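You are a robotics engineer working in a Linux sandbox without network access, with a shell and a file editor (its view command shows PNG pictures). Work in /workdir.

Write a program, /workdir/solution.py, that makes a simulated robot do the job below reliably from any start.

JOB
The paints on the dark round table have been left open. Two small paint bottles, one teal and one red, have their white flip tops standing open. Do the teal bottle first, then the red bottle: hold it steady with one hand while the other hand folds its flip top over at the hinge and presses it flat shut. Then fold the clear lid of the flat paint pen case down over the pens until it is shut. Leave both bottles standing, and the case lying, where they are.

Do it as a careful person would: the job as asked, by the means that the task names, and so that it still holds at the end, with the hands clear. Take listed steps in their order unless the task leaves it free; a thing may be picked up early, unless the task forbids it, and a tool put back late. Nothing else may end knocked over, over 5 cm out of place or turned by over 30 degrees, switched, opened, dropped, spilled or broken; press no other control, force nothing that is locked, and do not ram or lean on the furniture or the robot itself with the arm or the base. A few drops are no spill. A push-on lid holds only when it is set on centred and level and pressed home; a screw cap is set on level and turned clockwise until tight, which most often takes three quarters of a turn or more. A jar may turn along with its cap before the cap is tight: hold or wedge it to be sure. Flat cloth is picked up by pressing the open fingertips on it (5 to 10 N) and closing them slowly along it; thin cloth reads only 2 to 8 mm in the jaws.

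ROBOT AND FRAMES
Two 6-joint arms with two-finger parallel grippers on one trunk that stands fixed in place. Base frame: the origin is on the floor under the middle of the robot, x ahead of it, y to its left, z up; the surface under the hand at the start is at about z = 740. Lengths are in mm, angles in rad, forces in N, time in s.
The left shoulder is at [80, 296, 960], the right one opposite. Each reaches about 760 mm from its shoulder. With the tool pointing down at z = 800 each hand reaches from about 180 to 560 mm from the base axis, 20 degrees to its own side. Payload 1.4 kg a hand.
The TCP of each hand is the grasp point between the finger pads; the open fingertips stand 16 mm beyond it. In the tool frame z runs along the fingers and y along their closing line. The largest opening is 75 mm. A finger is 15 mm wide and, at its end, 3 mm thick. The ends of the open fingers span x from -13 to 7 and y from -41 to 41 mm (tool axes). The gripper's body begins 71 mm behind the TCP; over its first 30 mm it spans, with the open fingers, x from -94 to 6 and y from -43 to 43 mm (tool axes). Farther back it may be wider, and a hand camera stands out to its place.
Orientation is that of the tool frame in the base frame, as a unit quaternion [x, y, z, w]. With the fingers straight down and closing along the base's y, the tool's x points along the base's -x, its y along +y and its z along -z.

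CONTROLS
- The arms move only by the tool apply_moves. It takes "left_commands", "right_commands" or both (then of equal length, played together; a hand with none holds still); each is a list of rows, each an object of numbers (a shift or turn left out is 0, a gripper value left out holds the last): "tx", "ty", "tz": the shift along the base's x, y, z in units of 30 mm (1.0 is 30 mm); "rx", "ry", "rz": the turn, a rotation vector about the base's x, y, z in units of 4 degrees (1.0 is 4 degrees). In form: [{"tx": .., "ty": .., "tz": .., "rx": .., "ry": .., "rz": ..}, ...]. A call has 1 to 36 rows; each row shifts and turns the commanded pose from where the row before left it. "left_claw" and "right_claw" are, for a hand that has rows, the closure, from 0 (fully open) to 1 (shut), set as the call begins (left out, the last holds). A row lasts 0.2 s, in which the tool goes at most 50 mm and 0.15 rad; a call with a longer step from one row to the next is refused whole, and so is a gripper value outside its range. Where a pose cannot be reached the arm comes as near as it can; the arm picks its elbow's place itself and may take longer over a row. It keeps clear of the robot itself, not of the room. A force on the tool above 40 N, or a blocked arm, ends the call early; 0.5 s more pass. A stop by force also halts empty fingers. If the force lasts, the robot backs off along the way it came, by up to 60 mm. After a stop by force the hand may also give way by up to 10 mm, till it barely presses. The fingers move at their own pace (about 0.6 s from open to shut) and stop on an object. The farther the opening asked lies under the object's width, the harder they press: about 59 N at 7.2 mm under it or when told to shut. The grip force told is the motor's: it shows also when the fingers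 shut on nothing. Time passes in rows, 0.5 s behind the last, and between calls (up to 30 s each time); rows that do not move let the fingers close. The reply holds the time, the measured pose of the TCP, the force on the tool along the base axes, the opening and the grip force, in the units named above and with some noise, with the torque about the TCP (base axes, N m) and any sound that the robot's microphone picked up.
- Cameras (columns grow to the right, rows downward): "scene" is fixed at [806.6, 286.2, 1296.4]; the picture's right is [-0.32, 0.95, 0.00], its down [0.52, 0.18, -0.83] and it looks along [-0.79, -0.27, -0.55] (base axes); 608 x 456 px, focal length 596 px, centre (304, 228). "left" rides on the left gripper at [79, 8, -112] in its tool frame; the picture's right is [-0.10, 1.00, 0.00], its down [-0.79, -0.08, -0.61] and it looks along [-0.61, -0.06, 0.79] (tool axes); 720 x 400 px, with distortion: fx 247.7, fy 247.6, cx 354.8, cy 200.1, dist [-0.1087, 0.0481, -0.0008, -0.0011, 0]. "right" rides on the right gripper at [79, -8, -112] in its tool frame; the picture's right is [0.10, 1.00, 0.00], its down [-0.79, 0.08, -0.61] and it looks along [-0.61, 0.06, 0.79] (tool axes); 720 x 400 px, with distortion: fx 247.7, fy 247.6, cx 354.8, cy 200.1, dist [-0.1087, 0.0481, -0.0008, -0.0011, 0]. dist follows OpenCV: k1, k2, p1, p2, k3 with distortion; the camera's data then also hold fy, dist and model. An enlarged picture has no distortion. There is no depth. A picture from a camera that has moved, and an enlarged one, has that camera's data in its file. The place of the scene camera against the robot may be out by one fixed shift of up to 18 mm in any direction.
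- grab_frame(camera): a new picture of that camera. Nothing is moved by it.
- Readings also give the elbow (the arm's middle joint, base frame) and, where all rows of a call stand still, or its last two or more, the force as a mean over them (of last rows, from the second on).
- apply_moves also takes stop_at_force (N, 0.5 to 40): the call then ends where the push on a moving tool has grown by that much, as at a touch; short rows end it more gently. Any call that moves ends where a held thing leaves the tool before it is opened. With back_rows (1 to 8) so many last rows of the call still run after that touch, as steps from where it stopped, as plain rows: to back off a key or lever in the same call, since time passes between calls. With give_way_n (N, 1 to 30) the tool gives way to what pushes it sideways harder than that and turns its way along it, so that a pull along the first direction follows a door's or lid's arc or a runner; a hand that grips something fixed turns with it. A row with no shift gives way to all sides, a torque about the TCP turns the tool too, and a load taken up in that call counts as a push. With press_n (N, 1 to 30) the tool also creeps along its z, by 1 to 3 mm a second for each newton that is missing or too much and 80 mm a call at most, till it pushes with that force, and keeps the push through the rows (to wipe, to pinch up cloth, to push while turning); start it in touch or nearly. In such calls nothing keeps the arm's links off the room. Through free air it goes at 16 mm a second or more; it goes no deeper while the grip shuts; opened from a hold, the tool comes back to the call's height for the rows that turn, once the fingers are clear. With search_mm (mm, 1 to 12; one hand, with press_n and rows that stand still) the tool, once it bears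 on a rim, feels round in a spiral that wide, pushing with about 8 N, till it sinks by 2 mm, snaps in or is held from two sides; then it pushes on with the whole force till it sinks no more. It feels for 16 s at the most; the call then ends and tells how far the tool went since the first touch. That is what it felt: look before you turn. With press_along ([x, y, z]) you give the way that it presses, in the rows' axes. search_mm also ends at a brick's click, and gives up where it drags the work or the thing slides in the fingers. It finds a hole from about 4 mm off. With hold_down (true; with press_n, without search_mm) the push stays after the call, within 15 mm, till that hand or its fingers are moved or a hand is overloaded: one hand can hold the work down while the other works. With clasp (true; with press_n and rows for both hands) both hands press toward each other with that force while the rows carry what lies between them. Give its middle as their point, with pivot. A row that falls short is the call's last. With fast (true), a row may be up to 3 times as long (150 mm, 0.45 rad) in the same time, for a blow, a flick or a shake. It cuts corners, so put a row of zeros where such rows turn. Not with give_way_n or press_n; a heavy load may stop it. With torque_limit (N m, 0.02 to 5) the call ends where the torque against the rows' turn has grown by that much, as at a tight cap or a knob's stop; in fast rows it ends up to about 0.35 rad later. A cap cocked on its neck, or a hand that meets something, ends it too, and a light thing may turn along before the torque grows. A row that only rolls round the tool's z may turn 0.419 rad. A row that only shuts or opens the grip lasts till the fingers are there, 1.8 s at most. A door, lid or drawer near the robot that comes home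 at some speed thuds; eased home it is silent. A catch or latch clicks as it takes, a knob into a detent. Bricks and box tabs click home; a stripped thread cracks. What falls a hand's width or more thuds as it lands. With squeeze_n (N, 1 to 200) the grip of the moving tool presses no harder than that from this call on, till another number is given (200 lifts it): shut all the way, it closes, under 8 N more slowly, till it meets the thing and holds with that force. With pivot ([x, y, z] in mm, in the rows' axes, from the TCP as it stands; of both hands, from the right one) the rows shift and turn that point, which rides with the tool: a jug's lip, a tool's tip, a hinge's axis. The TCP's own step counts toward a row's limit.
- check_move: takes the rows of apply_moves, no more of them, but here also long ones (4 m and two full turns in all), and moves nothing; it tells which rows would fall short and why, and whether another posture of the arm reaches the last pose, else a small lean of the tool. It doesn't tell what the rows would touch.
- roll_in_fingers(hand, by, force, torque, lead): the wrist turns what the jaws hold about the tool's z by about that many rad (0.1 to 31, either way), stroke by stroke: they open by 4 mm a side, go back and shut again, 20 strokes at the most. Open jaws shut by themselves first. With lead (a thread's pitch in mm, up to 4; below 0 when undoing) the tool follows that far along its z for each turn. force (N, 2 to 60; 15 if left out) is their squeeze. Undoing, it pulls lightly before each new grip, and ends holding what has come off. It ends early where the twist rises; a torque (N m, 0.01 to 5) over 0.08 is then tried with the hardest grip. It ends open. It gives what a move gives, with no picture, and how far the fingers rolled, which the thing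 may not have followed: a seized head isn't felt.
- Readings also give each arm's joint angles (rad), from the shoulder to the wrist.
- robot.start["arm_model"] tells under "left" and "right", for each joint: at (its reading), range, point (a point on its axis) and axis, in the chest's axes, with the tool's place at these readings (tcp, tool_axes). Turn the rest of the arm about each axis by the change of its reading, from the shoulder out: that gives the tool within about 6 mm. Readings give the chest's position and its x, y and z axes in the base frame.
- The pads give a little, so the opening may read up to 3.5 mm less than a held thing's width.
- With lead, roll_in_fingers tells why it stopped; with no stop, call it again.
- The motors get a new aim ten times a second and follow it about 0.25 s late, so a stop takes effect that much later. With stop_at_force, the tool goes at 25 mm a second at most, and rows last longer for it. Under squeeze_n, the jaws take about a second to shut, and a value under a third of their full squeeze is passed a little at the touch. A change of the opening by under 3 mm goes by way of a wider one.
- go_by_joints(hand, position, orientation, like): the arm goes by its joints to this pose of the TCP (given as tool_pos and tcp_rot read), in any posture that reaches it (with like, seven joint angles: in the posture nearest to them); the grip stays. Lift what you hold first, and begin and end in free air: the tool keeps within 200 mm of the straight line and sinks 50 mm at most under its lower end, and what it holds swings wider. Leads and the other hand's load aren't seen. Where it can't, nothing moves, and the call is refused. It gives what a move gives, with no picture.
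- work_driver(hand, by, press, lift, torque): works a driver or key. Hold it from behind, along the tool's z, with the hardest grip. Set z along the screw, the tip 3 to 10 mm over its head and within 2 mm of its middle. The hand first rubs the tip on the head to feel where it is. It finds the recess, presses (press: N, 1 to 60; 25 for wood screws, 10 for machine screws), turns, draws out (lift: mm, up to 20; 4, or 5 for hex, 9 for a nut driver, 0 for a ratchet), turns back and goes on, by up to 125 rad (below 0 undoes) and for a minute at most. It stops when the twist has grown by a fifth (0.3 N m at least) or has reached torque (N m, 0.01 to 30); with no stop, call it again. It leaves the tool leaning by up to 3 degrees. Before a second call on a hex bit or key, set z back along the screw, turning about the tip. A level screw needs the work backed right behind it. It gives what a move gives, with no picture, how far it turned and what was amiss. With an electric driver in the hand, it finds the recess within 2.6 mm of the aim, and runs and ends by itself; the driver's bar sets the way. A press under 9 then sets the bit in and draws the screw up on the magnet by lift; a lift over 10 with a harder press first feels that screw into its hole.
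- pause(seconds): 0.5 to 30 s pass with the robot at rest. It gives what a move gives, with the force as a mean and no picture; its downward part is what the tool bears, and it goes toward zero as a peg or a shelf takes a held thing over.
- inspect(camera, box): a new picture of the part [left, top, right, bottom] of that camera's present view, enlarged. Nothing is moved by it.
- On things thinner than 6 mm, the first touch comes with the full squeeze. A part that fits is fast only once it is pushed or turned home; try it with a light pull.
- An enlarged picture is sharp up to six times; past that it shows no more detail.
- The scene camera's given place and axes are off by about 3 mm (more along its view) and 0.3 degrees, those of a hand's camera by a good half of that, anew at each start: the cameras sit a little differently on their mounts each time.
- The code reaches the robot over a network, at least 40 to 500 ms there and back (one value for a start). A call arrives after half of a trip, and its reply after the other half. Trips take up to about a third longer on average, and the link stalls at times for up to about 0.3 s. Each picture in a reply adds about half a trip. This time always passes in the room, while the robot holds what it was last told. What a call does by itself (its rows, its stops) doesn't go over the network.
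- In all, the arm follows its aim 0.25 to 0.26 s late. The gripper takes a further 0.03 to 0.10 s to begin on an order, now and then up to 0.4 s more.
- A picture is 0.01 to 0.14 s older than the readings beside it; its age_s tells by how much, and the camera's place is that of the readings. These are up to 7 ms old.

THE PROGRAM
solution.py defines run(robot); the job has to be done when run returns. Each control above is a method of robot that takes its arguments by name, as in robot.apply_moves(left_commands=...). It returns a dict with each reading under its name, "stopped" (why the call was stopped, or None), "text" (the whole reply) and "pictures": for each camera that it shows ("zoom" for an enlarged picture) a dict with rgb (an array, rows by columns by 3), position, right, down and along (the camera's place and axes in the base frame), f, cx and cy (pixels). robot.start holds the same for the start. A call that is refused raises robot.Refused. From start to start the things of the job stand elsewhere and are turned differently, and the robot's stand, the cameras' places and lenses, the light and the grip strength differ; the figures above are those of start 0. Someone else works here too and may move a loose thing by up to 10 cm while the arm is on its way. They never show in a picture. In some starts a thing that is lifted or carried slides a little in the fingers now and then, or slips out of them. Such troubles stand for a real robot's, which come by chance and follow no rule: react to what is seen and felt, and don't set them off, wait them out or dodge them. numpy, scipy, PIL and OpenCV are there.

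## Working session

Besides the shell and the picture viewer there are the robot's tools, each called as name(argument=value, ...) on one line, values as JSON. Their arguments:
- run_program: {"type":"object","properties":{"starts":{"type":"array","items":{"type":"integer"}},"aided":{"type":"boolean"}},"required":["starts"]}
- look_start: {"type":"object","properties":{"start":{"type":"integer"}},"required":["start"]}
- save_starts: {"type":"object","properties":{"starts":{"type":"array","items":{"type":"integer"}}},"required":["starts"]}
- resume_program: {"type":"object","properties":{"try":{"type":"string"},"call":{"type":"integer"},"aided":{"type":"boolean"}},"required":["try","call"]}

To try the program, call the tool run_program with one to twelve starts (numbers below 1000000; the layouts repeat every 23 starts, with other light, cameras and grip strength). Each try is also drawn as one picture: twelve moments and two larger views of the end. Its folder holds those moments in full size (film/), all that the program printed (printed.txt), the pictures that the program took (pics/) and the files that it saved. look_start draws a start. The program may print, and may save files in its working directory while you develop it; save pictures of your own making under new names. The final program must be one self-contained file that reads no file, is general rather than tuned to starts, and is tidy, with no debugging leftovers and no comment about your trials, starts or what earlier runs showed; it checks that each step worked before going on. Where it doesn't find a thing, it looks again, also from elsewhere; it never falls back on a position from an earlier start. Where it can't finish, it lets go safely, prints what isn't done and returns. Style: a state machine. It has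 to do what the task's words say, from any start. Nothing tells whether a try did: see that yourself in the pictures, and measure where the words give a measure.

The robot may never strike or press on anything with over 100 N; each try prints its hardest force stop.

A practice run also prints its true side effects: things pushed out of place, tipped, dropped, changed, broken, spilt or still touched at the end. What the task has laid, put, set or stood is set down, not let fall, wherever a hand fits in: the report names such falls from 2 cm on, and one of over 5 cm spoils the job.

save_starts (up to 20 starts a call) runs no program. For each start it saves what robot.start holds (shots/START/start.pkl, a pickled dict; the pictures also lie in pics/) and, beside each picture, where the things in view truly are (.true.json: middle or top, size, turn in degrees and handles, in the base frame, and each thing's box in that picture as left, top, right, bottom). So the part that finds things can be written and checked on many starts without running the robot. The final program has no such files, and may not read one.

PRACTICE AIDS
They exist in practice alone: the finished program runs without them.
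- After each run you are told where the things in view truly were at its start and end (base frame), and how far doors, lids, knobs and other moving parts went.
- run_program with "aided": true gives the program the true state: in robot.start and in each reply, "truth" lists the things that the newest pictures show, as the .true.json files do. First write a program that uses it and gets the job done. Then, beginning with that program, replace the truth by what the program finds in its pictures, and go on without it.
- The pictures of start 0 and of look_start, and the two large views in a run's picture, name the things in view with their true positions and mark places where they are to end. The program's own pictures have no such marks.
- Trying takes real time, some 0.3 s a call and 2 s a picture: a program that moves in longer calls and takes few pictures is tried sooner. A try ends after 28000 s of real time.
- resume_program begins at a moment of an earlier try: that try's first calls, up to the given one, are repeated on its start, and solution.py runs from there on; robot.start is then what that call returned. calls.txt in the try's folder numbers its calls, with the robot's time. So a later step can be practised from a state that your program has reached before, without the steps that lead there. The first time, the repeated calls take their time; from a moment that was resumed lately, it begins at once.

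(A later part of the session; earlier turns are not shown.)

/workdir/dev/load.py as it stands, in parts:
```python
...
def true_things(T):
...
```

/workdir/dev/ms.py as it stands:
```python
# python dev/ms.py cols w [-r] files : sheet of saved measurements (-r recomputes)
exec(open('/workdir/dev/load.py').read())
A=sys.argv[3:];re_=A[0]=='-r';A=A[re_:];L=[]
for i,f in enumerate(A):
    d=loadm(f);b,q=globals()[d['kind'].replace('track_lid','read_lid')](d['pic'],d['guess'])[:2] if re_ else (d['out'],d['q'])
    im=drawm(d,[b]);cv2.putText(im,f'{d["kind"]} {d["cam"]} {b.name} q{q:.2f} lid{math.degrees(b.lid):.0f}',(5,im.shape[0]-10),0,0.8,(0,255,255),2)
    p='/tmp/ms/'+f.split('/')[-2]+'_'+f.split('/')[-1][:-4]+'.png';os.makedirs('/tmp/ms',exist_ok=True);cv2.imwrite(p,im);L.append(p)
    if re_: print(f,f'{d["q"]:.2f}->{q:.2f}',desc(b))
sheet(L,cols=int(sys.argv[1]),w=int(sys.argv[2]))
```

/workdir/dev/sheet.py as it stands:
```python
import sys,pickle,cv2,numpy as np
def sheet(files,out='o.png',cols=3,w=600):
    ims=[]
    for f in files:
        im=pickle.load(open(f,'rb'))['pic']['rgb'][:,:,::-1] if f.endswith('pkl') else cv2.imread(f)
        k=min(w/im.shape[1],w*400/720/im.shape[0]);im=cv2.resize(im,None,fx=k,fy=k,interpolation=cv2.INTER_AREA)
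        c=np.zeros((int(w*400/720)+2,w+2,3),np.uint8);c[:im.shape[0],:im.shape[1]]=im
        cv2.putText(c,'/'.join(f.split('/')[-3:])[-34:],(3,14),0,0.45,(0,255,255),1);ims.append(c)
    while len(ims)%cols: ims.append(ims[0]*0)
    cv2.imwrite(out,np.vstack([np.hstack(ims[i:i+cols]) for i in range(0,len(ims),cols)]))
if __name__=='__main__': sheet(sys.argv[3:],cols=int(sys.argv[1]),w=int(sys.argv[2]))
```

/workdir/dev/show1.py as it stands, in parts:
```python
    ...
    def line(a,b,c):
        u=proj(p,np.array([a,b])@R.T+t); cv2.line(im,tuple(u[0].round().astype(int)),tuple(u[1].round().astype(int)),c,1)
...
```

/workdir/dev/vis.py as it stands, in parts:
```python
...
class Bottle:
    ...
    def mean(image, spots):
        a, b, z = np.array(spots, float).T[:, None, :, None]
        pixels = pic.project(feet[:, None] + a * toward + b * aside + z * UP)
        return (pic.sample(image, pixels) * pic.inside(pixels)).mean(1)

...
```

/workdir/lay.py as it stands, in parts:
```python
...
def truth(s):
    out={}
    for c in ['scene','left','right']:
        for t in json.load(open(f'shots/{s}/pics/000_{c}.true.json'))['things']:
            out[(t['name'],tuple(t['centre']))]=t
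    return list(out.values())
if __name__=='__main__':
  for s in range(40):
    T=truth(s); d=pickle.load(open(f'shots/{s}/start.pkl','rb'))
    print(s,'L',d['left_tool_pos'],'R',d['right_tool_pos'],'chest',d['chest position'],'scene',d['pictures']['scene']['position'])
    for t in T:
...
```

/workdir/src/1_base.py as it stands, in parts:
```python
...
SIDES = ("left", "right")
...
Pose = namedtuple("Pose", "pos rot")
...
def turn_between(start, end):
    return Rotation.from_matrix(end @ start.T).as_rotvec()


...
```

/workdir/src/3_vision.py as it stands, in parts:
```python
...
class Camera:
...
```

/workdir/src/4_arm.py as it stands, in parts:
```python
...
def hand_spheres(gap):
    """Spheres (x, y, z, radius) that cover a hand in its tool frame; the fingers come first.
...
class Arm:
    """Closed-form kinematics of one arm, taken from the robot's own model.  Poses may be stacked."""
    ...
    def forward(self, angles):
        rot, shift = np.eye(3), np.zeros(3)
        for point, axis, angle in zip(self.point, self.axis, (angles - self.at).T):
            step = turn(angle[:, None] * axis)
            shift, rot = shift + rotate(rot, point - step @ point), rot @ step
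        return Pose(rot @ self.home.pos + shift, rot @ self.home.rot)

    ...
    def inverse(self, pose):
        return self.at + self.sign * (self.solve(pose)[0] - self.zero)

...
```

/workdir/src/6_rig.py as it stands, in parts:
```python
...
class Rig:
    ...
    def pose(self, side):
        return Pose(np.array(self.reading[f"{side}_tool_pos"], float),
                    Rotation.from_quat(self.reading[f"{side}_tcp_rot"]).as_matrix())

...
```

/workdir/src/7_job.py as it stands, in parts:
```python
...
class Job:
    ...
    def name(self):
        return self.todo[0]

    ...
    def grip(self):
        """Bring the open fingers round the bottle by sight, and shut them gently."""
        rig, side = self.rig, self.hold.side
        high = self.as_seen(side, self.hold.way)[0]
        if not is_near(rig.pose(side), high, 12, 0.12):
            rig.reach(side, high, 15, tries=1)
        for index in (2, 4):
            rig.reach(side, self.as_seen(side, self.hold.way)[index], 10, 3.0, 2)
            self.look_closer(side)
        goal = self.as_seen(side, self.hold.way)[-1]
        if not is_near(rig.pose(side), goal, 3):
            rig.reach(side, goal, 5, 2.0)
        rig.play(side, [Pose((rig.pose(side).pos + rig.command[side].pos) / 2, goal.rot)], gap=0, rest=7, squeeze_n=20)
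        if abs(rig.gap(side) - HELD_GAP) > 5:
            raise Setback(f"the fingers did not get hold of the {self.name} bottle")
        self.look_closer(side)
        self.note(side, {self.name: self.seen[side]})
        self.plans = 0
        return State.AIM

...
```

```bash
cd /workdir; cat lay.py | head -30; cat camerr.py; cat > dev/e1.py <<'E'
# hand pose errors from saved measurements; fit joint offsets
exec(open('/workdir/dev/load.py').read())
from scipy.optimize import least_squares
def gather(run,qmin=0.6):
    n=int(run.split('start')[1]);st=pickle.load(open(f'/workdir/shots/{n}/start.pkl','rb'))
    T=true_things(truth(n));out=[]
    for f in sorted(glob.glob(run+'/m*.pkl')):
        d=pickle.load(open(f,'rb'))
        if d['cam']=='scene' or d['q']<qmin: continue
        side=d['cam'];nm,foot,rot,lid=d['out'];seen=(Case if nm=='case' else Bottle)(nm,foot,rot,lid)
        c0=Camera(st['pictures'][side],());p0=Pose(np.array(st[side+'_tool_pos']),Rotation.from_quat(st[side+'_tcp_rot']).as_matrix())
        # hand pose from bodies: first spheres
        b=d['bodies'][SIDES.index(side)];arm=Arm(st,side)
        H=hand_spheres(0)[46:,:3];C=b[0][46:46+len(H)]
        R,_=Rotation.align_vectors(C-C.mean(0),H-H.mean(0));R=R.as_matrix();pos=C.mean(0)-R@H.mean(0)
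        out.append(dict(f=f[-8:-4],side=side,seen=seen,true=T[nm],pose=Pose(pos,R),q=arm.inverse(Pose(pos,R)),arm=arm,state=d['state']))
    return out
if __name__=='__main__':
  for run in sys.argv[1:]:
    M=gather(run)
    for side in SIDES:
        L=[m for m in M if m['side']==side]
        def res(x):
            r=[]
            for m in L:
                a,b=m['arm'].forward(m['q'][None]),m['arm'].forward((m['q']+x[:6])[None])
                a=Pose(a.pos[0],a.rot[0]);b=Pose(b.pos[0],b.rot[0])
                D=b.rot@a.rot.T;c=b.pos+D@(m['seen'].centre-a.pos);R=D@m['seen'].rot
                r.append(np.r_[c-m['true'].centre,np.degrees(turn_between(m['true'].rot,R))])
            return np.array(r)
        W=np.array([1,1,1,1.5,1.5,.7])
        s=least_squares(lambda x:np.r_[(res(x)*W).ravel(),x*5],np.zeros(6),loss='soft_l1',f_scale=3)
        print(run,side,'offsets deg',np.degrees(s.x).round(1))
        for m,r0,r in zip(L,res(np.zeros(6)),res(s.x)):
            D=m['true'].rot@m['seen'].rot.T;e=m['true'].centre+D@(m['pose'].pos-m['seen'].centre)-m['pose'].pos
            print('  ',m['f'],m['seen'].name.ljust(4),m['state'].ljust(7),'q',m['q'].round(1),'tcp err',e.round(0),'raw',r0.round(0),'fit',r.round(1))
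E
python dev/e1.py runs/010_start12 runs/010_start0 | cut -c1-200
```

```text
import json,pickle,numpy as np,sys
def truth(s):
    out={}
    for c in ['scene','left','right']:
        for t in json.load(open(f'shots/{s}/pics/000_{c}.true.json'))['things']:
            out[(t['name'],tuple(t['centre']))]=t
    return list(out.values())
if __name__=='__main__':
  for s in range(40):
    T=truth(s); d=pickle.load(open(f'shots/{s}/start.pkl','rb'))
    print(s,'L',d['left_tool_pos'],'R',d['right_tool_pos'],'chest',d['chest position'],'scene',d['pictures']['scene']['position'])
    for t in T:
        if t['name'] in('paint bottle','paint pen case'): print('   ',t['name'],t['centre'],t['size'],t['yaw'],t['foot_top_z'])
        if 'pivot' in t: print('   ',t['name'],'piv',t['pivot'],'ax',t['axis'],t['now'],t['handles'])
import json,pickle,numpy as np,cv2
from scipy.spatial.transform import Rotation as Ro
from scipy.optimize import least_squares
def proj(p,P,R=None,t=None):
    R0=np.array([p['right'],p['down'],p['along']]).T
    R=R0 if R is None else R; t=p['position'] if t is None else t
    c=(P-t)@R
    x=c[:,0]/c[:,2];y=c[:,1]/c[:,2]
    if 'dist' in p:
        k1,k2,p1,p2,k3=p['dist'];r2=x*x+y*y;g=1+k1*r2+k2*r2*r2
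        x,y=x*g+2*p1*x*y+p2*(r2+2*x*x),y*g+p1*(r2+2*y*y)+2*p2*x*y
    return np.c_[p['f']*x+p['cx'],p.get('fy',p['f'])*y+p['cy']]
def corners(t):
    s=np.array(t['size'])/2
    C=np.array([[a,b,c] for a in(-1,1) for b in(-1,1) for c in(-1,1)])*s
    return Ro.from_euler('z',t['yaw'],degrees=True).apply(C)+t['centre']
if __name__=='__main__':
  for s in range(24):
    d=pickle.load(open(f'shots/{s}/start.pkl','rb'))
    for c in['left','right']:
        p=d['pictures'][c]
        T=[t for t in json.load(open(f'shots/{s}/pics/000_{c}.true.json'))['things'] if 'box' in t and t['name'] in('paint pen','paint pen case','paint bottle','lettering booklet','alphabet pad') and t['box'][0]>0 and t['box'][2]<720 and t['box'][1]>0]
        if len(T)<4: continue
        R0=np.array([p['right'],p['down'],p['along']]).T
        def res(x):
            R=Ro.from_rotvec(x[:3]).as_matrix()@R0;t=p['position']+x[3:]
            o=[]
            for th in T:
                u=proj(p,corners(th),R,t);o+=list(np.r_[u.min(0),u.max(0)]-th['box'])
            return np.r_[o,x[3:]*0.02]
        r=least_squares(res,np.zeros(6),loss='soft_l1')
        tcp=np.array(d[c+'_tool_pos']);dt=Ro.from_rotvec(r.x[:3]).apply(tcp-p['position'])+p['position']+r.x[3:]-tcp
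        print(s,c,len(T),'rot',np.degrees(r.x[:3]).round(1),'camshift',r.x[3:].round(1),'tcp',dt.round(1),'rms',np.sqrt(np.mean(r.fun**2)).round(1),'f',p['f'])
runs/010_start12 left offsets deg [-0.2 -0.7  0.9 -1.5 -0.2 -2.1]
   m005 case survey  q [ 0.6 -0.1  1.8  1.2  1.7  0.6] tcp err [-0. -3.  3.] raw [-0.  4. -3. -0.  1.  2.] fit [ 2.9  1.2 -3.  -0.6 -0.2 -0.2]
   m008 teal reach   q [-0.2  0.7  1.5  1.3  0.9  1. ] tcp err [-2.  1. -0.] raw [ 0. -1.  0.  0.  3.  1.] fit [ 1.1  0.6  0.3 -0.1  0.2 -0.1]
   m009 case reach   q [-0.2  0.7  1.5  1.3  0.9  1. ] tcp err [11. -5. -2.] raw [-4. -3.  7. -1.  0.  2.] fit [-1.4  0.4  1.3 -1.4 -2.3  1.2]
   m010 teal grip    q [-0.1  0.8  1.7  0.9  0.7  1.3] tcp err [-2.  2.  1.] raw [ 3. -2. -1.  0.  3.  1.] fit [ 1.1 -0.3 -0.1 -0.1  0.2 -0.6]
   m011 teal grip    q [-0.   0.9  1.8  0.7  0.7  1.4] tcp err [-2.  2.  2.] raw [ 4. -2. -2.  0.  3.  1.] fit [ 1.3 -0.8 -0.1 -0.2  0.2 -0.5]
   m012 teal grip    q [-0.   0.9  1.8  0.7  0.7  1.4] tcp err [0. 2. 2.] raw [ 2. -2. -2.  0.  3. -0.] fit [-0.7 -0.3 -0.1 -0.3 -0.1 -1.4]
   m014 teal survey  q [-0.1 -0.2  2.   1.   1.2 -0.9] tcp err [-0.  3.  3.] raw [-4. -3. -6. -0.  2. -0.] fit [-0.4 -3.  -4.3  0.5 -0.2 -1.8]
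   m019 case survey  q [-0.1 -0.2  2.   1.   1.2 -0.9] tcp err [4. 1. 7.] raw [-4. -6. -1. -1.  2.  1.] fit [-1.1 -1.7 -4.5 -0.6 -0.1 -0.3]
   m021 teal reach   q [-0.1  0.8  1.3  1.4  0.9  1. ] tcp err [-2.  1. -1.] raw [-1. -1.  1.  0.  3.  0.] fit [ 0.7  0.9  1.  -0.2  0.3 -1.1]
   m022 case reach   q [-0.1  0.8  1.3  1.4  0.9  1. ] tcp err [-1.  2.  3.] raw [-4. -4.  3.  1.  4.  1.] fit [-0.5  0.  -1.5  0.2  0.9  0.1]
   m023 teal grip    q [-0.   0.9  1.5  1.1  0.9  1.1] tcp err [-1.  2.  0.] raw [ 1. -2.  0.  0.  3. -0.] fit [ 0.5 -0.8  0.8 -0.4  0.6 -1.4]
   m024 teal grip    q [0.  0.9 1.6 0.9 0.9 1.2] tcp err [-0.  3.  0.] raw [ 2. -3. -1.  0.  3.  0.] fit [ 0.8 -0.9  0.6 -0.5  0.6 -1.2]
   m025 teal grip    q [0.  0.9 1.5 1.  0.9 1.2] tcp err [-2.  2.  0.] raw [ 4. -2. -0.  0.  3.  0.] fit [ 2.3  0.1  0.6 -0.5  0.6 -1.1]
   m028 teal release q [-0.1  0.9  1.2  1.4  0.9  1. ] tcp err [-4.  2. -1.] raw [ 1. -1.  1.  0.  3. -0.] fit [ 2.5  0.   1.2 -0.1 -0.2 -1.6]
   m037 case aim     q [ 0.9  0.3  1.5  1.3  1.6 -0.7] tcp err [ 1. -5.  0.] raw [-4.  6. -0.  0.  1.  2.] fit [ 1.7  0.4 -0.4 -0.9  0.1 -0.4]
   m041 case check   q [ 0.8  0.3  1.5  1.3  1.6 -0.7] tcp err [ 3. -6. -1.] raw [-6.  6.  1. -0.  1.  2.] fit [-0.1  0.5  0.7 -1.1  0.  -0.4]
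runs/010_start12 right offsets deg [-3.   3.9 -3.9  6.9 -1.8  0.4]
   m006 teal survey  q [ 0.6 -0.1  1.8  1.2  1.7  0.6] tcp err [  3. -17.  -5.] raw [ 6. 26. 36.  3. -6.  1.] fit [ 2.8 -0.6  7.3  0.1  0.2 -2.1]
   m007 red  survey  q [ 0.6 -0.1  1.8  1.2  1.7  0.6] tcp err [  4. -18.  -6.] raw [ 9. 25. 23.  3. -6.  1.] fit [-5.2  1.8  7.5  0.2  0.6 -2.5]
   m020 red  survey  q [-0.1 -0.2  2.   1.   1.2 -0.9] tcp err [-3.  4. -7.] raw [ 9. -6.  5. -2. -7.  2.] fit [ -4.3 -11.3   9.4   0.5   0.1  -0.9]
   m026 teal aim     q [ 1.1  0.5  1.9 -0.1  1.8 -1.5] tcp err [ 17. -19. -30.] raw [-16.  24.  37.   6.  -4.   1.] fit [-0.7  3.  -0.8  0.2  0.8 -0.7]
   m027 teal check   q [ 1.1  0.5  1.9 -0.1  1.8 -1.5] tcp err [ 18. -20. -31.] raw [-16.  23.  38.   6.  -4.   0.] fit [-0.6  2.4  0.5  0.3  0.5 -1.9]
   m029 red  reach   q [0.1 0.4 1.9 0.9 0.9 1.5] tcp err [10. -9. -1.] raw [-3.  8. -1. -1. -7.  1.] fit [-0.9 -4.3 -0.2 -0.1  0.1 -2.4]
   m030 case reach   q [0.1 0.4 1.9 0.9 0.9 1.5] tcp err [  8. -13.  -3.] raw [  6.   7. -11.  -2.  -7.   2.] fit [ 2.4 -0.9 -0.9 -0.9  0.4 -1.7]
   m031 red  grip    q [0.3 0.5 2.1 0.3 0.9 1.6] tcp err [  9. -12.  -5.] raw [-10.  12.   3.   0.  -7.   1.] fit [-2.1 -2.1 -3.3 -0.1 -0.1 -2.3]
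   m032 red  grip    q [0.4 0.6 2.1 0.1 0.9 1.8] tcp err [ 10. -15.  -7.] raw [-15.  14.   6.   1.  -7.   1.] fit [-3.8 -0.5 -5.3  0.3 -0.1 -2.3]
   m033 red  grip    q [0.4 0.6 2.1 0.1 0.9 1.8] tcp err [  9. -16.  -8.] raw [-14.  14.   8.   2.  -8.   0.] fit [-3.2 -0.2 -4.1  0.9 -0.3 -2.6]
   m036 red  release q [0.2 0.4 2.  0.6 0.9 1.5] tcp err [ 9. -9. -5.] raw [-3.  8.  4. -0. -8.  1.] fit [-0.5 -4.9  1.2 -0.1 -0.2 -2.3]
runs/010_start0 left offsets deg [-1.1  0.4 -1.1  1.4 -2.8 -2. ]
   m005 case survey  q [ 0.6 -0.1  1.8  1.2  1.7  0.6] tcp err [-3. -2.  2.] raw [14.  5. -0.  0. -2.  2.] fit [ 1.6 -3.1  2.9 -1.2 -0.2  0.7]
   m007 teal reach   q [-0.2  0.8  1.3  1.4  0.8  1.1] tcp err [ 4. -0.  9.] raw [ -7.   5. -12.   3.   2.  -0.] fit [-1.2  3.9 -0.2  0.3  0.5  0.5]
   m008 case reach   q [-0.2  0.8  1.3  1.4  0.8  1.1] tcp err [ 7. -5. 16.] raw [-11.   8. -14.   1.   2.   0.] fit [-2.7  0.8 -2.7 -1.8  0.4  1.1]
   m009 teal grip    q [-0.1  0.7  1.9  0.7  0.8  1.5] tcp err [ 2.  1. 10.] raw [ -2.  -1. -13.   3.   1.   0.] fit [ 0.7  1.6 -2.   0.1  0.1  0.2]
   m010 teal grip    q [0.  0.8 1.9 0.5 0.8 1.6] tcp err [ 2.  2. 10.] raw [ -1.  -4. -11.   3.   1.   1.] fit [ 1.2  0.7 -2.5  0.1 -0.1  0.2]
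   m011 teal grip    q [0.  0.8 1.9 0.5 0.8 1.6] tcp err [ 6.  2. 10.] raw [ -5.  -4. -10.   3.   1.   1.] fit [-2.7  0.8 -1.5  0.  -0.1  0.3]
   m014 teal release q [-0.2  0.6  1.7  1.   0.8  1.4] tcp err [10. -1.  8.] raw [ -9.   5. -11.   3.   1.   2.] fit [-4.2  4.3  1.2  0.4  0.2  2.7]
   m020 red  aim     q [0.4 0.6 1.4 1.2 1.2 1.2] tcp err [3. 0. 5.] raw [-1.  2. -8.  2. -1.  0.] fit [-1.3 -1.   2.6 -1.  -0.2  0. ]
   m023 case aim     q [0.8 0.4 1.4 1.4 1.7 0.5] tcp err [-1. -2. -0.] raw [10.  2.  1. -0. -3.  1.] fit [-1.5 -2.3  2.1 -1.7  0.1  0.5]
   m024 teal aim     q [0.8 0.4 1.4 1.4 1.7 0.5] tcp err [ 2. -0.  1.] raw [ 2.  2.  7.  1. -2. -0.] fit [-4.3 -0.9  0.8 -0.2  0.6 -0.7]
runs/010_start0 right offsets deg [ 0.1  0.5  0.  -0.3  1.5  1.7]
   m006 red  survey  q [ 0.6 -0.1  1.8  1.2  1.7  0.6] tcp err [ 1. -1. -4.] raw [-9.  4.  4.  0.  1.  2.] fit [ 1.1 -1.5 -0.3 -0.6  0.3  0.2]
   m012 teal aim     q [0.6 0.6 1.8 0.2 1.2 1.7] tcp err [ 8. -2. -5.] raw [-10.   2.   5.   1.  -1.   2.] fit [-3.8  0.6 -0.4 -0.1 -0.  -0.2]
   m013 teal check   q [0.6 0.6 1.8 0.2 1.2 1.7] tcp err [ 8.  0. -6.] raw [-8.  0.  6.  1. -1.  0.] fit [-1.6 -1.6  0.6  0.1 -0.1 -1.7]
   m015 red  reach   q [0.3 0.4 2.  0.8 0.8 1.6] tcp err [ 1. -2. -8.] raw [-2.  4. 10.  2. -1.  2.] fit [ 0.6  0.9  0.9  0.  -0.1  0.5]
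   m016 case reach   q [0.3 0.4 2.  0.8 0.8 1.6] tcp err [-0. -5. -9.] raw [-3.  7. 12.  1. -1.  2.] fit [-0.5  1.3  0.  -0.6 -0.   0.8]
   m017 red  grip    q [0.4 0.6 2.1 0.3 0.8 1.7] tcp err [ 1. -1. -7.] raw [-2.  0.  8.  2. -1.  1.] fit [ 0.8 -0.4  0.  -0.  -0.2 -0.3]
   m018 red  grip    q [0.5 0.7 2.1 0.1 0.8 1.8] tcp err [ 1. -1. -7.] raw [-2. -0.  7.  2. -1.  1.] fit [ 0.3 -0.4  0.4 -0.2 -0.3 -0. ]
   m019 red  grip    q [0.5 0.7 2.1 0.1 0.8 1.8] tcp err [ 1. -0. -7.] raw [-2. -1.  7.  1. -1.  1.] fit [ 0.6 -0.8  0.5 -0.3 -0.3 -0.2]
   m022 red  release q [0.3 0.4 2.  0.7 0.8 1.6] tcp err [-3. -3. -5.] raw [ 0.  4.  6.  2. -1.  3.] fit [ 2.2  1.  -2.2 -0.2 -0.2  2.3]
```

```bash
cd /workdir; cat > dev/e2.py <<'E'
exec(open('/workdir/dev/e1.py').read().split("if __name__")[0])
for run in sys.argv[2:]:
    M=gather(run,0.7)
    if 'start20' in run: M=[m for m in M if m['seen'].name!='teal' or m['f']<'m014']
    for side in SIDES:
      L=[m for m in M if m['side']==side]
      for mode in sys.argv[1].split(','):
        def res(x):
            r=[]
            for m in L:
                a,b=m['arm'].forward(m['q'][None]),m['arm'].forward((m['q']+x[:6])[None])
                a=Pose(a.pos[0],a.rot[0]);b=Pose(b.pos[0],b.rot[0])
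                D=b.rot@a.rot.T;c=b.pos+D@(m['seen'].centre-a.pos);R=D@m['seen'].rot
                if 'b' in mode: c=c+x[6:9]*100
                if 't' in mode: c=c+b.rot@x[9:12]*100
                r.append(np.r_[c-m['true'].centre,np.degrees(turn_between(m['true'].rot,R))])
            return np.array(r)
        W=np.array([1,1,1,1.5,1.5,1])
        s=least_squares(lambda x:np.r_[(res(x)*W).ravel(),x*5],np.zeros(12),loss='soft_l1',f_scale=3)
        r=res(s.x);print(run[5:],side,mode,len(L),'off',np.degrees(s.x[:6]).round(1),(s.x[6:]*100).round(0),'rms',np.sqrt((r**2).mean(0)).round(1),'max',np.abs(r[:,:3]).max().round(1))
E
python dev/e2.py n,b,t runs/010_start12 runs/010_start0 runs/010_start20| cut -c1-200; python camerr.py | cut -c1-120
```

```text
010_start12 left n 14 off [-0.2 -0.8  1.  -1.5 -0.2 -2.1] [0. 0. 0. 0. 0. 0.] rms [1.4 1.1 2.  0.5 0.3 1. ] max 4.6
010_start12 left b 14 off [-0.4  0.2  0.1 -1.4 -0.1 -2. ] [-4. -1.  3.  0.  0.  0.] rms [1.1 1.  0.9 0.4 0.5 0.8] max 2.8
010_start12 left t 14 off [ 0.1  0.1  0.6 -1.7 -0.3 -1.7] [-0. -0.  0.  2.  2. -4.] rms [1.2 0.7 1.2 0.5 0.7 1. ] max 3.0
010_start12 right n 9 off [-2.9  4.2 -4.2  7.  -1.7  0.2] [0. 0. 0. 0. 0. 0.] rms [2.7 4.6 5.5 0.3 0.3 2. ] max 11.5
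010_start12 right b 9 off [-0.3  0.5  0.6  5.8 -1.9  0.8] [30. -7. -3.  0.  0.  0.] rms [0.7 1.4 0.7 0.5 0.4 0.5] max 2.7
010_start12 right t 9 off [-3.5  1.1 -2.2  7.3 -2.  -0.2] [-0. -0. -0. -4.  6. 12.] rms [4.4 1.3 3.1 0.7 0.9 2.3] max 11.0
010_start0 left n 10 off [-1.1  0.4 -1.1  1.4 -2.8 -2.1] [0. 0. 0. 0. 0. 0.] rms [2.4 2.3 2.1 0.9 0.3 1. ] max 4.3
010_start0 left b 10 off [-0.8 -0.3  0.5  0.9 -3.  -2.5] [8. 0. 1. 0. 0. 0.] rms [1.7 0.9 1.3 0.9 0.5 0.9] max 3.2
010_start0 left t 10 off [-1.4 -0.4 -0.8  1.7 -2.7 -2.7] [ 0.  0.  0.  0. -2.  5.] rms [2.3 1.4 1.6 0.9 0.5 0.9] max 4.3
010_start0 right n 9 off [ 0.1  0.5  0.1 -0.3  1.5  1.7] [0. 0. 0. 0. 0. 0.] rms [1.7 1.  0.9 0.3 0.2 1. ] max 3.8
010_start0 right b 9 off [-0.5  0.8 -0.3 -0.3  1.5  1.6] [-5.  2.  1.  0.  0.  0.] rms [1.2 1.1 0.8 0.3 0.3 1.1] max 2.9
010_start0 right t 9 off [0.  0.1 0.1 0.1 1.3 1.6] [ 0.  0.  0. -2.  0.  2.] rms [1.3 1.2 0.9 0.2 0.2 1. ] max 2.9
010_start20 left n 10 off [-1.6  2.7 -2.   2.6 -1.3 -0.4] [0. 0. 0. 0. 0. 0.] rms [1.9 4.  1.8 0.5 0.5 1. ] max 7.7
010_start20 left b 10 off [-0.1  0.8 -0.2  2.7 -1.2  0.4] [13.  4. -1.  0.  0.  0.] rms [0.6 0.8 1.  0.5 0.7 0.7] max 1.7
010_start20 left t 10 off [-1.8  2.  -3.9  5.  -1.3 -0.9] [ 0. -0. -0. -0. -0. 12.] rms [1.5 1.7 1.5 0.5 0.3 0.8] max 3.9
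010_start20 right n 3 off [-1.5 -0.5  1.3 -0.2 -2.7  3.6] [0. 0. 0. 0. 0. 0.] rms [2.  1.6 1.4 0.8 1.8 2. ] max 3.1
010_start20 right b 3 off [ -0.8   1.   10.9 -10.8  -2.5   1.7] [10. -1. 54.  0.  0.  0.] rms [0.3 0.7 0.4 0.9 1.1 0.4] max 1.1
010_start20 right t 3 off [ 0.6 -1.5  5.  -4.  -1.3  3.4] [  0.  -0.  -0.  -2.  -8. -18.] rms [0.1 0.1 0.3 1.  0.2 0.4] max 0.4
0 left 10 rot [ 2.8 -1.6  0.2] camshift [-19.3 -30.3  10.7] tcp [-16.1 -24.7  12.7] rms 11.2 f 247.7
0 right 10 rot [5.3 4.3 2.2] camshift [ 40.8 -44.7  -4.3] tcp [ 31.6 -31.3  -8.6] rms 6.9 f 247.7
1 left 10 rot [ 8.4 -0.5  3.1] camshift [  6.1 -51.1  12.8] tcp [  7.1 -30.5  13.7] rms 9.8 f 247.7
1 right 10 rot [7.4 2.6 4.8] camshift [ 33.1 -38.4 -20.1] tcp [ 26.4 -17.4 -21.3] rms 11.3 f 247.7
2 left 9 rot [-3.4  3.7  2.5] camshift [18.9  2.6  9. ] tcp [11.7 -0.9  4.6] rms 10.7 f 247.7
2 right 10 rot [8.3 5.2 4.4] camshift [ 42.5 -46.2  -9.9] tcp [ 30.5 -23.8 -13.6] rms 6.3 f 247.7
3 left 11 rot [ 0.3 -1.9  5.2] camshift [-9.6 -4.7 -5.2] tcp [-5.3  3.1 -2.6] rms 9.4 f 247.7
3 right 10 rot [3.1 5.5 5.1] camshift [ 37.8 -46.1  -9.7] tcp [ 25.5 -33.2 -16. ] rms 7.5 f 247.7
4 left 10 rot [-1.2  1.2 -4.8] camshift [ 1.6 16.3 13.4] tcp [-1.5  7.3 12. ] rms 9.3 f 247.7
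4 right 10 rot [6.9 4.5 1.1] camshift [ 40.4 -50.5 -16.7] tcp [ 31.  -35.2 -20.5] rms 7.3 f 247.7
5 left 9 rot [-1.1  1.6 -0.1] camshift [ 3.5  5.8 12. ] tcp [ 0.3  3.6 10.1] rms 9.6 f 247.7
5 right 9 rot [5.5 1.4 5. ] camshift [ 36.8 -43.2 -20.3] tcp [ 32.6 -25.7 -20.5] rms 7.5 f 247.7
6 left 10 rot [ 6.9 -4.4  1. ] camshift [-25.9 -38.7  -1.4] tcp [-17.4 -24.2   4.7] rms 10.6 f 247.7
6 right 10 rot [7.8 8.8 5.1] camshift [ 53.3 -68.4   5. ] tcp [ 33.7 -46.3  -3.3] rms 6.1 f 247.7
7 left 10 rot [ 4.8 -3.5  0.9] camshift [-19.2 -14.1  -4.2] tcp [-12.6  -3.7   0.4] rms 11.4 f 247.7
7 right 10 rot [10.5  3.7  2.4] camshift [ 41.5 -50.8 -20.4] tcp [ 33.3 -26.5 -21.3] rms 7.0 f 247.7
8 left 9 rot [ 3.5 -2.   0.5] camshift [ -9.7 -20.2   6.8] tcp [ -5.7 -12.7   9.3] rms 12.6 f 247.7
8 right 10 rot [ 6.5 -0.5  6. ] camshift [ 22.8 -37.4 -14.2] tcp [ 21.8 -16.6 -11.5] rms 6.0 f 247.7
9 left 10 rot [ 2.  -0.7  3.6] camshift [  7.2 -33.1  12.9] tcp [  8.9 -24.2  13.7] rms 10.0 f 247.7
9 right 10 rot [6. 7. 5.] camshift [ 53.6 -56.2 -23.9] tcp [ 37.8 -37.9 -30.9] rms 7.7 f 247.7
10 left 5 rot [ 8.3 -6.8  5.7] camshift [-49.8 -60.8  23.4] tcp [-37.3 -36.7  33.7] rms 9.9 f 247.7
10 right 10 rot [4.3 3.6 3.2] camshift [ 39.9 -42.7  -8. ] tcp [ 31.9 -29.9 -11.5] rms 6.0 f 247.7
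11 left 11 rot [-2.6  1.5 -3.4] camshift [ 1.9 17.5  6.2] tcp [-1.8  7.9  4.6] rms 7.9 f 247.7
11 right 10 rot [9.8 4.2 3.1] camshift [ 46.9 -51.2 -29. ] tcp [ 37.5 -27.9 -30.8] rms 6.9 f 247.7
12 left 9 rot [ 5.7 -7.   2.2] camshift [-46.8 -39.7   5.6] tcp [-33.8 -25.8  16.1] rms 10.9 f 247.7
12 right 10 rot [ 3.7 12.5  3.9] camshift [ 75.5 -70.   -1.5] tcp [ 48.1 -57.8 -15. ] rms 5.8 f 247.7
13 left 10 rot [ 4.3 -0.7 -0.3] camshift [ -4.7 -32.7  17.7] tcp [ -3.3 -24.7  18.2] rms 10.0 f 247.7
13 right 10 rot [2.  2.2 5.8] camshift [ 28.  -33.1 -15.3] tcp [ 22.3 -21.4 -17.7] rms 8.1 f 247.7
14 left 10 rot [ 1.4 -4.7  3.3] camshift [-16.3 -33.    0.6] tcp [ -6.9 -25.8   7.1] rms 11.4 f 247.7
14 right 10 rot [9.  4.5 4.7] camshift [ 48.7 -59.  -27.4] tcp [ 38.2 -34.9 -30. ] rms 6.5 f 247.7
15 left 9 rot [ 1.8  2.1 -1.3] camshift [ 2.5  4.2 16.2] tcp [-1.8  5.9 13.3] rms 9.4 f 247.7
15 right 10 rot [5.9 2.9 7.3] camshift [ 35.1 -42.5  -5.9] tcp [ 26.9 -21.2  -7.7] rms 6.3 f 247.7
16 left 10 rot [ 6.2 -3.1  1.9] camshift [-18.3 -38.1   2.4] tcp [-12.3 -23.5   6.5] rms 10.6 f 247.7
16 right 9 rot [10.7  5.9  2.6] camshift [ 48.7 -55.7 -36.6] tcp [ 35.9 -30.8 -40.3] rms 8.1 f 247.7
17 left 9 rot [-0.7  0.2  4.7] camshift [5.4 3.5 6.2] tcp [5.3 8.5 6. ] rms 9.4 f 247.7
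17 right 10 rot [-1.9  2.   4.3] camshift [ 28.  -27.9   2.6] tcp [ 23.3 -26.1  -0.4] rms 8.0 f 247.7
18 left 7 rot [ 1.3  0.3 -0.9] camshift [ 1.3 11.8  9.2] tcp [ 0.7 13.   8.7] rms 11.6 f 247.7
18 right 9 rot [4.5 5.2 2.6] camshift [ 37.8 -44.9 -21.1] tcp [ 26.7 -32.5 -26.7] rms 7.0 f 247.7
19 left 9 rot [ 3.3 -6.3  4. ] camshift [-29.1 -20.8 -12.3] tcp [-17.2  -8.8  -3.1] rms 12.9 f 247.7
19 right 10 rot [6.3 7.4 4.4] camshift [ 63.3 -59.4 -16.2] tcp [ 46.8 -41.1 -23.3] rms 5.8 f 247.7
20 left 11 rot [-3.7  0.4  0.6] camshift [4.4 8.1 1.9] tcp [3.7 1.6 1.9] rms 8.2 f 247.7
20 right 10 rot [7.9 6.8 0.3] camshift [ 43.3 -46.8  -2.9] tcp [ 29.5 -30.5  -9.1] rms 5.9 f 247.7
21 left 10 rot [ 7.1  1.  -0.8] camshift [ -7.2 -17.5   8.1] tcp [-9.1 -4.8  6.6] rms 11.1 f 247.7
21 right 10 rot [8.7 6.3 5. ] camshift [ 57.  -54.3 -39.2] tcp [ 42.6 -30.6 -43.9] rms 8.7 f 247.7
22 left 7 rot [ 1.8 -0.8 -0.1] camshift [-4.2  8.2  8. ] tcp [-2.6 11.5  9. ] rms 11.3 f 247.7
22 right 10 rot [5.4 5.2 6.2] camshift [ 42.2 -49.2  -8.3] tcp [ 29.6 -30.4 -13.2] rms 6.3 f 247.7
23 left 10 rot [10.4 10.  -0.5] camshift [ 57.7 -80.2  28.7] tcp [ 37.1 -59.3  16.7] rms 7.9 f 247.7
23 right 10 rot [6.2 4.3 2.9] camshift [ 48.1 -51.5 -15. ] tcp [ 38.7 -35.2 -18.8] rms 6.8 f 247.7
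```

```bash
cd /workdir
R=runs/010_start12; python dev/ms.py 3 520 $R/m001.pkl $R/m002.pkl $R/m009.pkl $R/m013.pkl $R/m015.pkl $R/m017.pkl $R/m026.pkl runs/010_start0/m029.pkl runs/010_start20/m007.pkl
```

```text
(no output)
```

View /workdir/o.png

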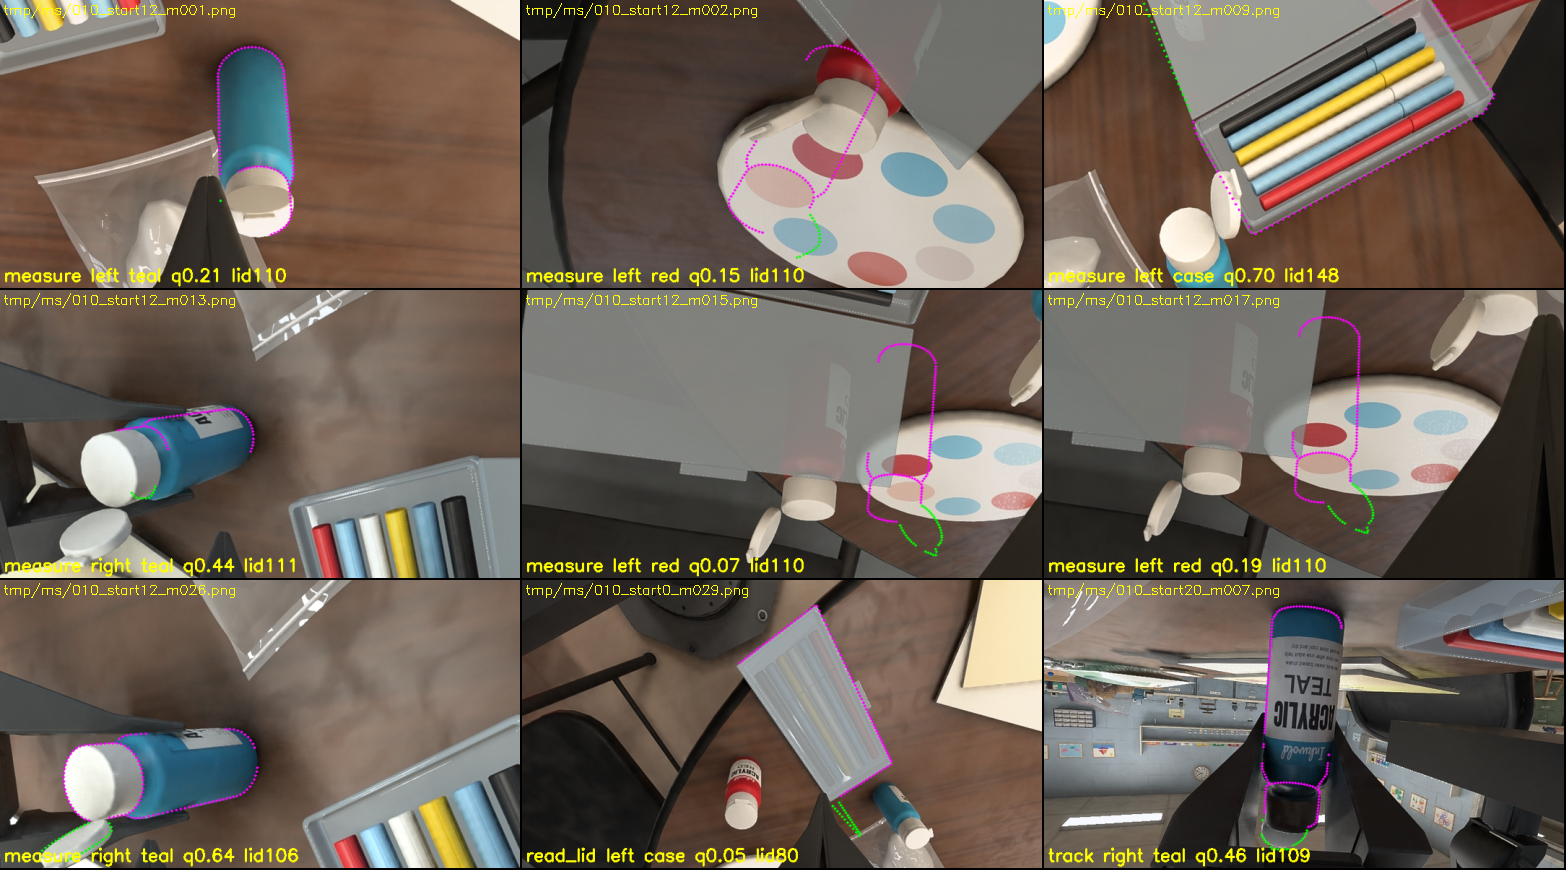

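```bash
cd /workdir; cat > dev/e3.py <<'E'
exec(open('/workdir/dev/e1.py').read().split("if __name__")[0])
for run in sys.argv[1:]:
    M=gather(run,0.7);n=int(run.split('start')[1]);st=pickle.load(open(f'/workdir/shots/{n}/start.pkl','rb'))
    if 'start20' in run: M=[m for m in M if m['seen'].name!='teal' or m['f']<'m014']
    for side in SIDES:
        L=[m for m in M if m['side']==side]
        def res(x):
            r=[]
            for m in L:
                a,b=m['arm'].forward(m['q'][None]),m['arm'].forward((m['q']+x[:6])[None])
                a=Pose(a.pos[0],a.rot[0]);b=Pose(b.pos[0],b.rot[0])
                D=b.rot@a.rot.T;c=b.pos+D@(m['seen'].centre-a.pos)+x[6:9]*100;R=D@m['seen'].rot
                r.append(np.r_[c-m['true'].centre,np.degrees(turn_between(m['true'].rot,R))])
            return np.array(r)
        W=np.array([1,1,1,1.5,1.5,1])
        s=least_squares(lambda x:np.r_[(res(x)*W).ravel(),x[:6]/np.radians([.8,.8,.8,4,3,3]),x[6:]*3],np.zeros(9),loss='soft_l1',f_scale=3)
        arm=L[0]['arm'];q=arm.at
        e=lambda q:(arm.forward((q+s.x[:6])[None]).pos[0]+s.x[6:]*100-arm.forward(q[None]).pos[0]).round(0)
        q0=q.copy();q0[0]=q0[5]=0
        print(run[5:],side,len(L),'off',np.degrees(s.x[:6]).round(1),(s.x[6:]*100).round(0),'start q',q.round(1),'err@start',e(q),'err@q1=0',e(q0), 'consistency',max(np.abs(m['arm'].forward(m['q'][None]).pos[0]-m['pose'].pos).max() for m in L).round(2))
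E
python dev/e3.py runs/010_start12 runs/010_start0 runs/010_start20| cut -c1-220; python - <<'E'
import pickle
st=pickle.load(open('/workdir/shots/12/start.pkl','rb'))
print(st['arm_model']['right'])
for n in range(0,40,3):
    st=pickle.load(open(f'/workdir/shots/{n}/start.pkl','rb'));print(n,st['left_tool_pos'],st['right_tool_pos'],st['chest position'],st['chest axes'][0])
E
```

```text
010_start12 left 14 off [-0.3  0.2  0.1 -1.4 -0.1 -1.9] [-4. -1.  3.] start q [0.3 0.2 1.6 1.3 1.6 0.3] err@start [2. 1. 1.] err@q1=0 [2. 2. 1.] consistency 0.02
010_start12 right 9 off [-0.2  0.5  0.6  5.8 -1.9  0.8] [30. -7. -3.] start q [0.8 0.3 1.5 1.3 1.6 0.8] err@start [  8. -22.  -3.] err@q1=0 [ 3. -2. -2.] consistency 0.07
010_start0 left 10 off [-0.7 -0.2  0.4  0.9 -3.  -2.4] [8. 1. 1.] start q [0.2 0.1 1.7 1.3 1.6 0.2] err@start [ 2. -1.  2.] err@q1=0 [ 2. -2.  2.] consistency 0.01
010_start0 right 9 off [-0.4  0.7 -0.2 -0.3  1.5  1.6] [-4.  2.  0.] start q [0.8 0.4 1.3 1.4 1.6 0.8] err@start [ 3.  0. -4.] err@q1=0 [-2. -3. -3.] consistency 0.02
010_start20 left 10 off [-0.1  0.7 -0.1  2.6 -1.2  0.4] [13.  5. -1.] start q [-0.8  0.1  1.7  1.4  1.6 -0.8] err@start [ 8. -5. -2.] err@q1=0 [ 3.  1. -1.] consistency 0.02
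010_start20 right 3 off [-0.3  0.2  0.6  0.2 -3.   2.5] [ 9. -9.  2.] start q [0.7 0.2 1.5 1.4 1.6 0.7] err@start [ 2. -4.  1.] err@q1=0 [ 6.  0. -1.] consistency 0.04
{'at': [0.77562, 0.30229, 0.0, 1.48911, 1.33779, 1.56294, 0.77336], 'range': [[-2.58309, 3.01942], [-1.53589, 2.05949], [0.0, 0.0], [0.03491, 3.05433], [-1.53589, 1.53589], [0.03491, 3.10669], [-2.05949, 2.05949]], 'point': [[60.0, -300.0, -40.9], [74.3, -286.0, 0.0], [74.3, -286.0, 0.0], [130.4, -230.9, 252.0], [310.4, -54.4, 257.0], [339.3, -26.1, 183.5], [311.2, -53.2, 147.7]], 'axis': [[0.0, 0.0, 1.0], [-0.7002, 0.7139, 0.0], [0.0, 0.0, 0.0], [-0.7002, 0.7139, 0.0], [-0.7002, 0.7139, 0.0], [-0.7139, -0.7002, -0.0124], [0.0034, 0.0143, -0.9999]], 'slides': [False, False, False, False, False, False, False], 'tcp': [267.7, -51.5, 16.6], 'tool_axes': [[-1.0, -0.0024, -0.0035], [-0.0025, 0.9999, 0.0142], [0.0034, 0.0143, -0.9999]]}
0 [315.2, 236.2, 974.6] [271.5, -21.2, 975.7] [-0.2, -0.1, 960.0] [1.0, -0.0004, 0.0]
3 [255.4, 92.7, 1006.0] [309.4, -127.8, 975.5] [-0.0, 0.0, 960.1] [1.0, -0.0004, 0.0]
6 [304.4, 133.8, 975.5] [259.7, -85.6, 1011.9] [-0.1, -0.2, 960.1] [1.0, -0.0004, 0.0]
9 [286.4, 168.6, 1012.7] [306.5, -131.4, 975.4] [-0.2, -0.0, 960.0] [1.0, -0.0004, 0.0]
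12 [331.2, 214.9, 974.9] [267.8, -51.6, 976.5] [0.0, 0.1, 960.0] [1.0, -0.0004, 0.0]
15 [276.8, 442.9, 1000.3] [295.2, -155.9, 975.0] [0.1, -0.0, 960.1] [1.0, -0.0004, 0.0]
18 [264.0, 461.8, 973.0] [308.3, -127.6, 975.4] [-0.0, 0.1, 960.0] [1.0, -0.0004, 0.0]
21 [319.6, 103.1, 975.7] [328.6, -217.6, 975.3] [0.1, 0.2, 960.1] [1.0, -0.0004, 0.0]
24 [269.4, 47.9, 1007.5] [316.4, -234.9, 1017.8] [-0.1, 0.2, 960.0] [1.0, -0.0004, 0.0]
27 [312.2, 114.8, 975.9] [294.9, -156.8, 974.8] [-0.1, 0.1, 959.9] [1.0, -0.0004, 0.0]
30 [305.8, 131.0, 975.4] [308.7, -119.1, 975.0] [-0.0, -0.3, 960.0] [1.0, -0.0004, 0.0]
33 [238.0, 488.0, 973.1] [316.4, -109.2, 975.2] [0.0, 0.0, 960.1] [1.0, -0.0004, 0.0]
36 [251.8, 471.1, 1018.9] [320.3, -92.2, 975.4] [-0.2, -0.0, 960.0] [1.0, 0.0, 0.0]
39 [267.2, 453.1, 972.6] [337.6, -202.8, 975.4] [-0.1, -0.1, 959.9] [1.0, -0.0004, 0.0]
```

```bash
cd /workdir
cat > dev/f1.py <<'E'
exec(open('/workdir/dev/load.py').read())
rows=[]
for run in sys.argv[1:]:
    D=pickle.load(open(run+'/log.pkl','rb'));arms={s:Arm(D['start'],s) for s in SIDES};prev={}
    for e in D['log']:
        a=arms[e['side']];c=a.inverse(Pose(*e['cmd']));q=a.inverse(Pose(*e['pose']))
        if e['side'] in prev and e['state'] in('grip','fold') and 'squeeze_n' not in e['k'] and np.abs(c-q).max()<0.1:
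            pc,pq=prev[e['side']];rows.append((run,e['side'],c-pc,q-pq,q-c,c-pq))
        prev[e['side']]=c,q
W,H=500,330;im=np.full((2*H,3*W,3),255,np.uint8)
keys=sorted({r[:2] for r in rows});cols=[(255,0,0),(0,160,0),(0,0,255),(200,0,200),(0,160,200),(0,0,0)]
for j in range(6):
    ox,oy=j%3*W+W//2,j//3*H+H//2
    cv2.line(im,(ox-W//2+5,oy),(ox+W//2-5,oy),(180,)*3);cv2.line(im,(ox,oy-H//2+5),(ox,oy+H//2-5),(180,)*3)
    for g in(-1,1): cv2.line(im,(ox-W//2+5,oy+g*100),(ox+W//2-5,oy+g*100),(225,)*3)
    for r in rows:
        x=np.clip(np.degrees(r[5][j]),-5.8,5.8);y=np.degrees(r[4][j])
        cv2.circle(im,(int(ox+x*40),int(oy-y*100)),3,cols[keys.index(r[:2])%6],-1)
    cv2.putText(im,f'j{j} lag vs cmd-prev reading',(ox-W//2+5,oy-H//2+18),0,0.5,(0,0,0))
cv2.imwrite('/workdir/o.png',im)
E
python dev/f1.py runs/010_start12 runs/010_start0 runs/010_start20
```

```text
(no output)
```

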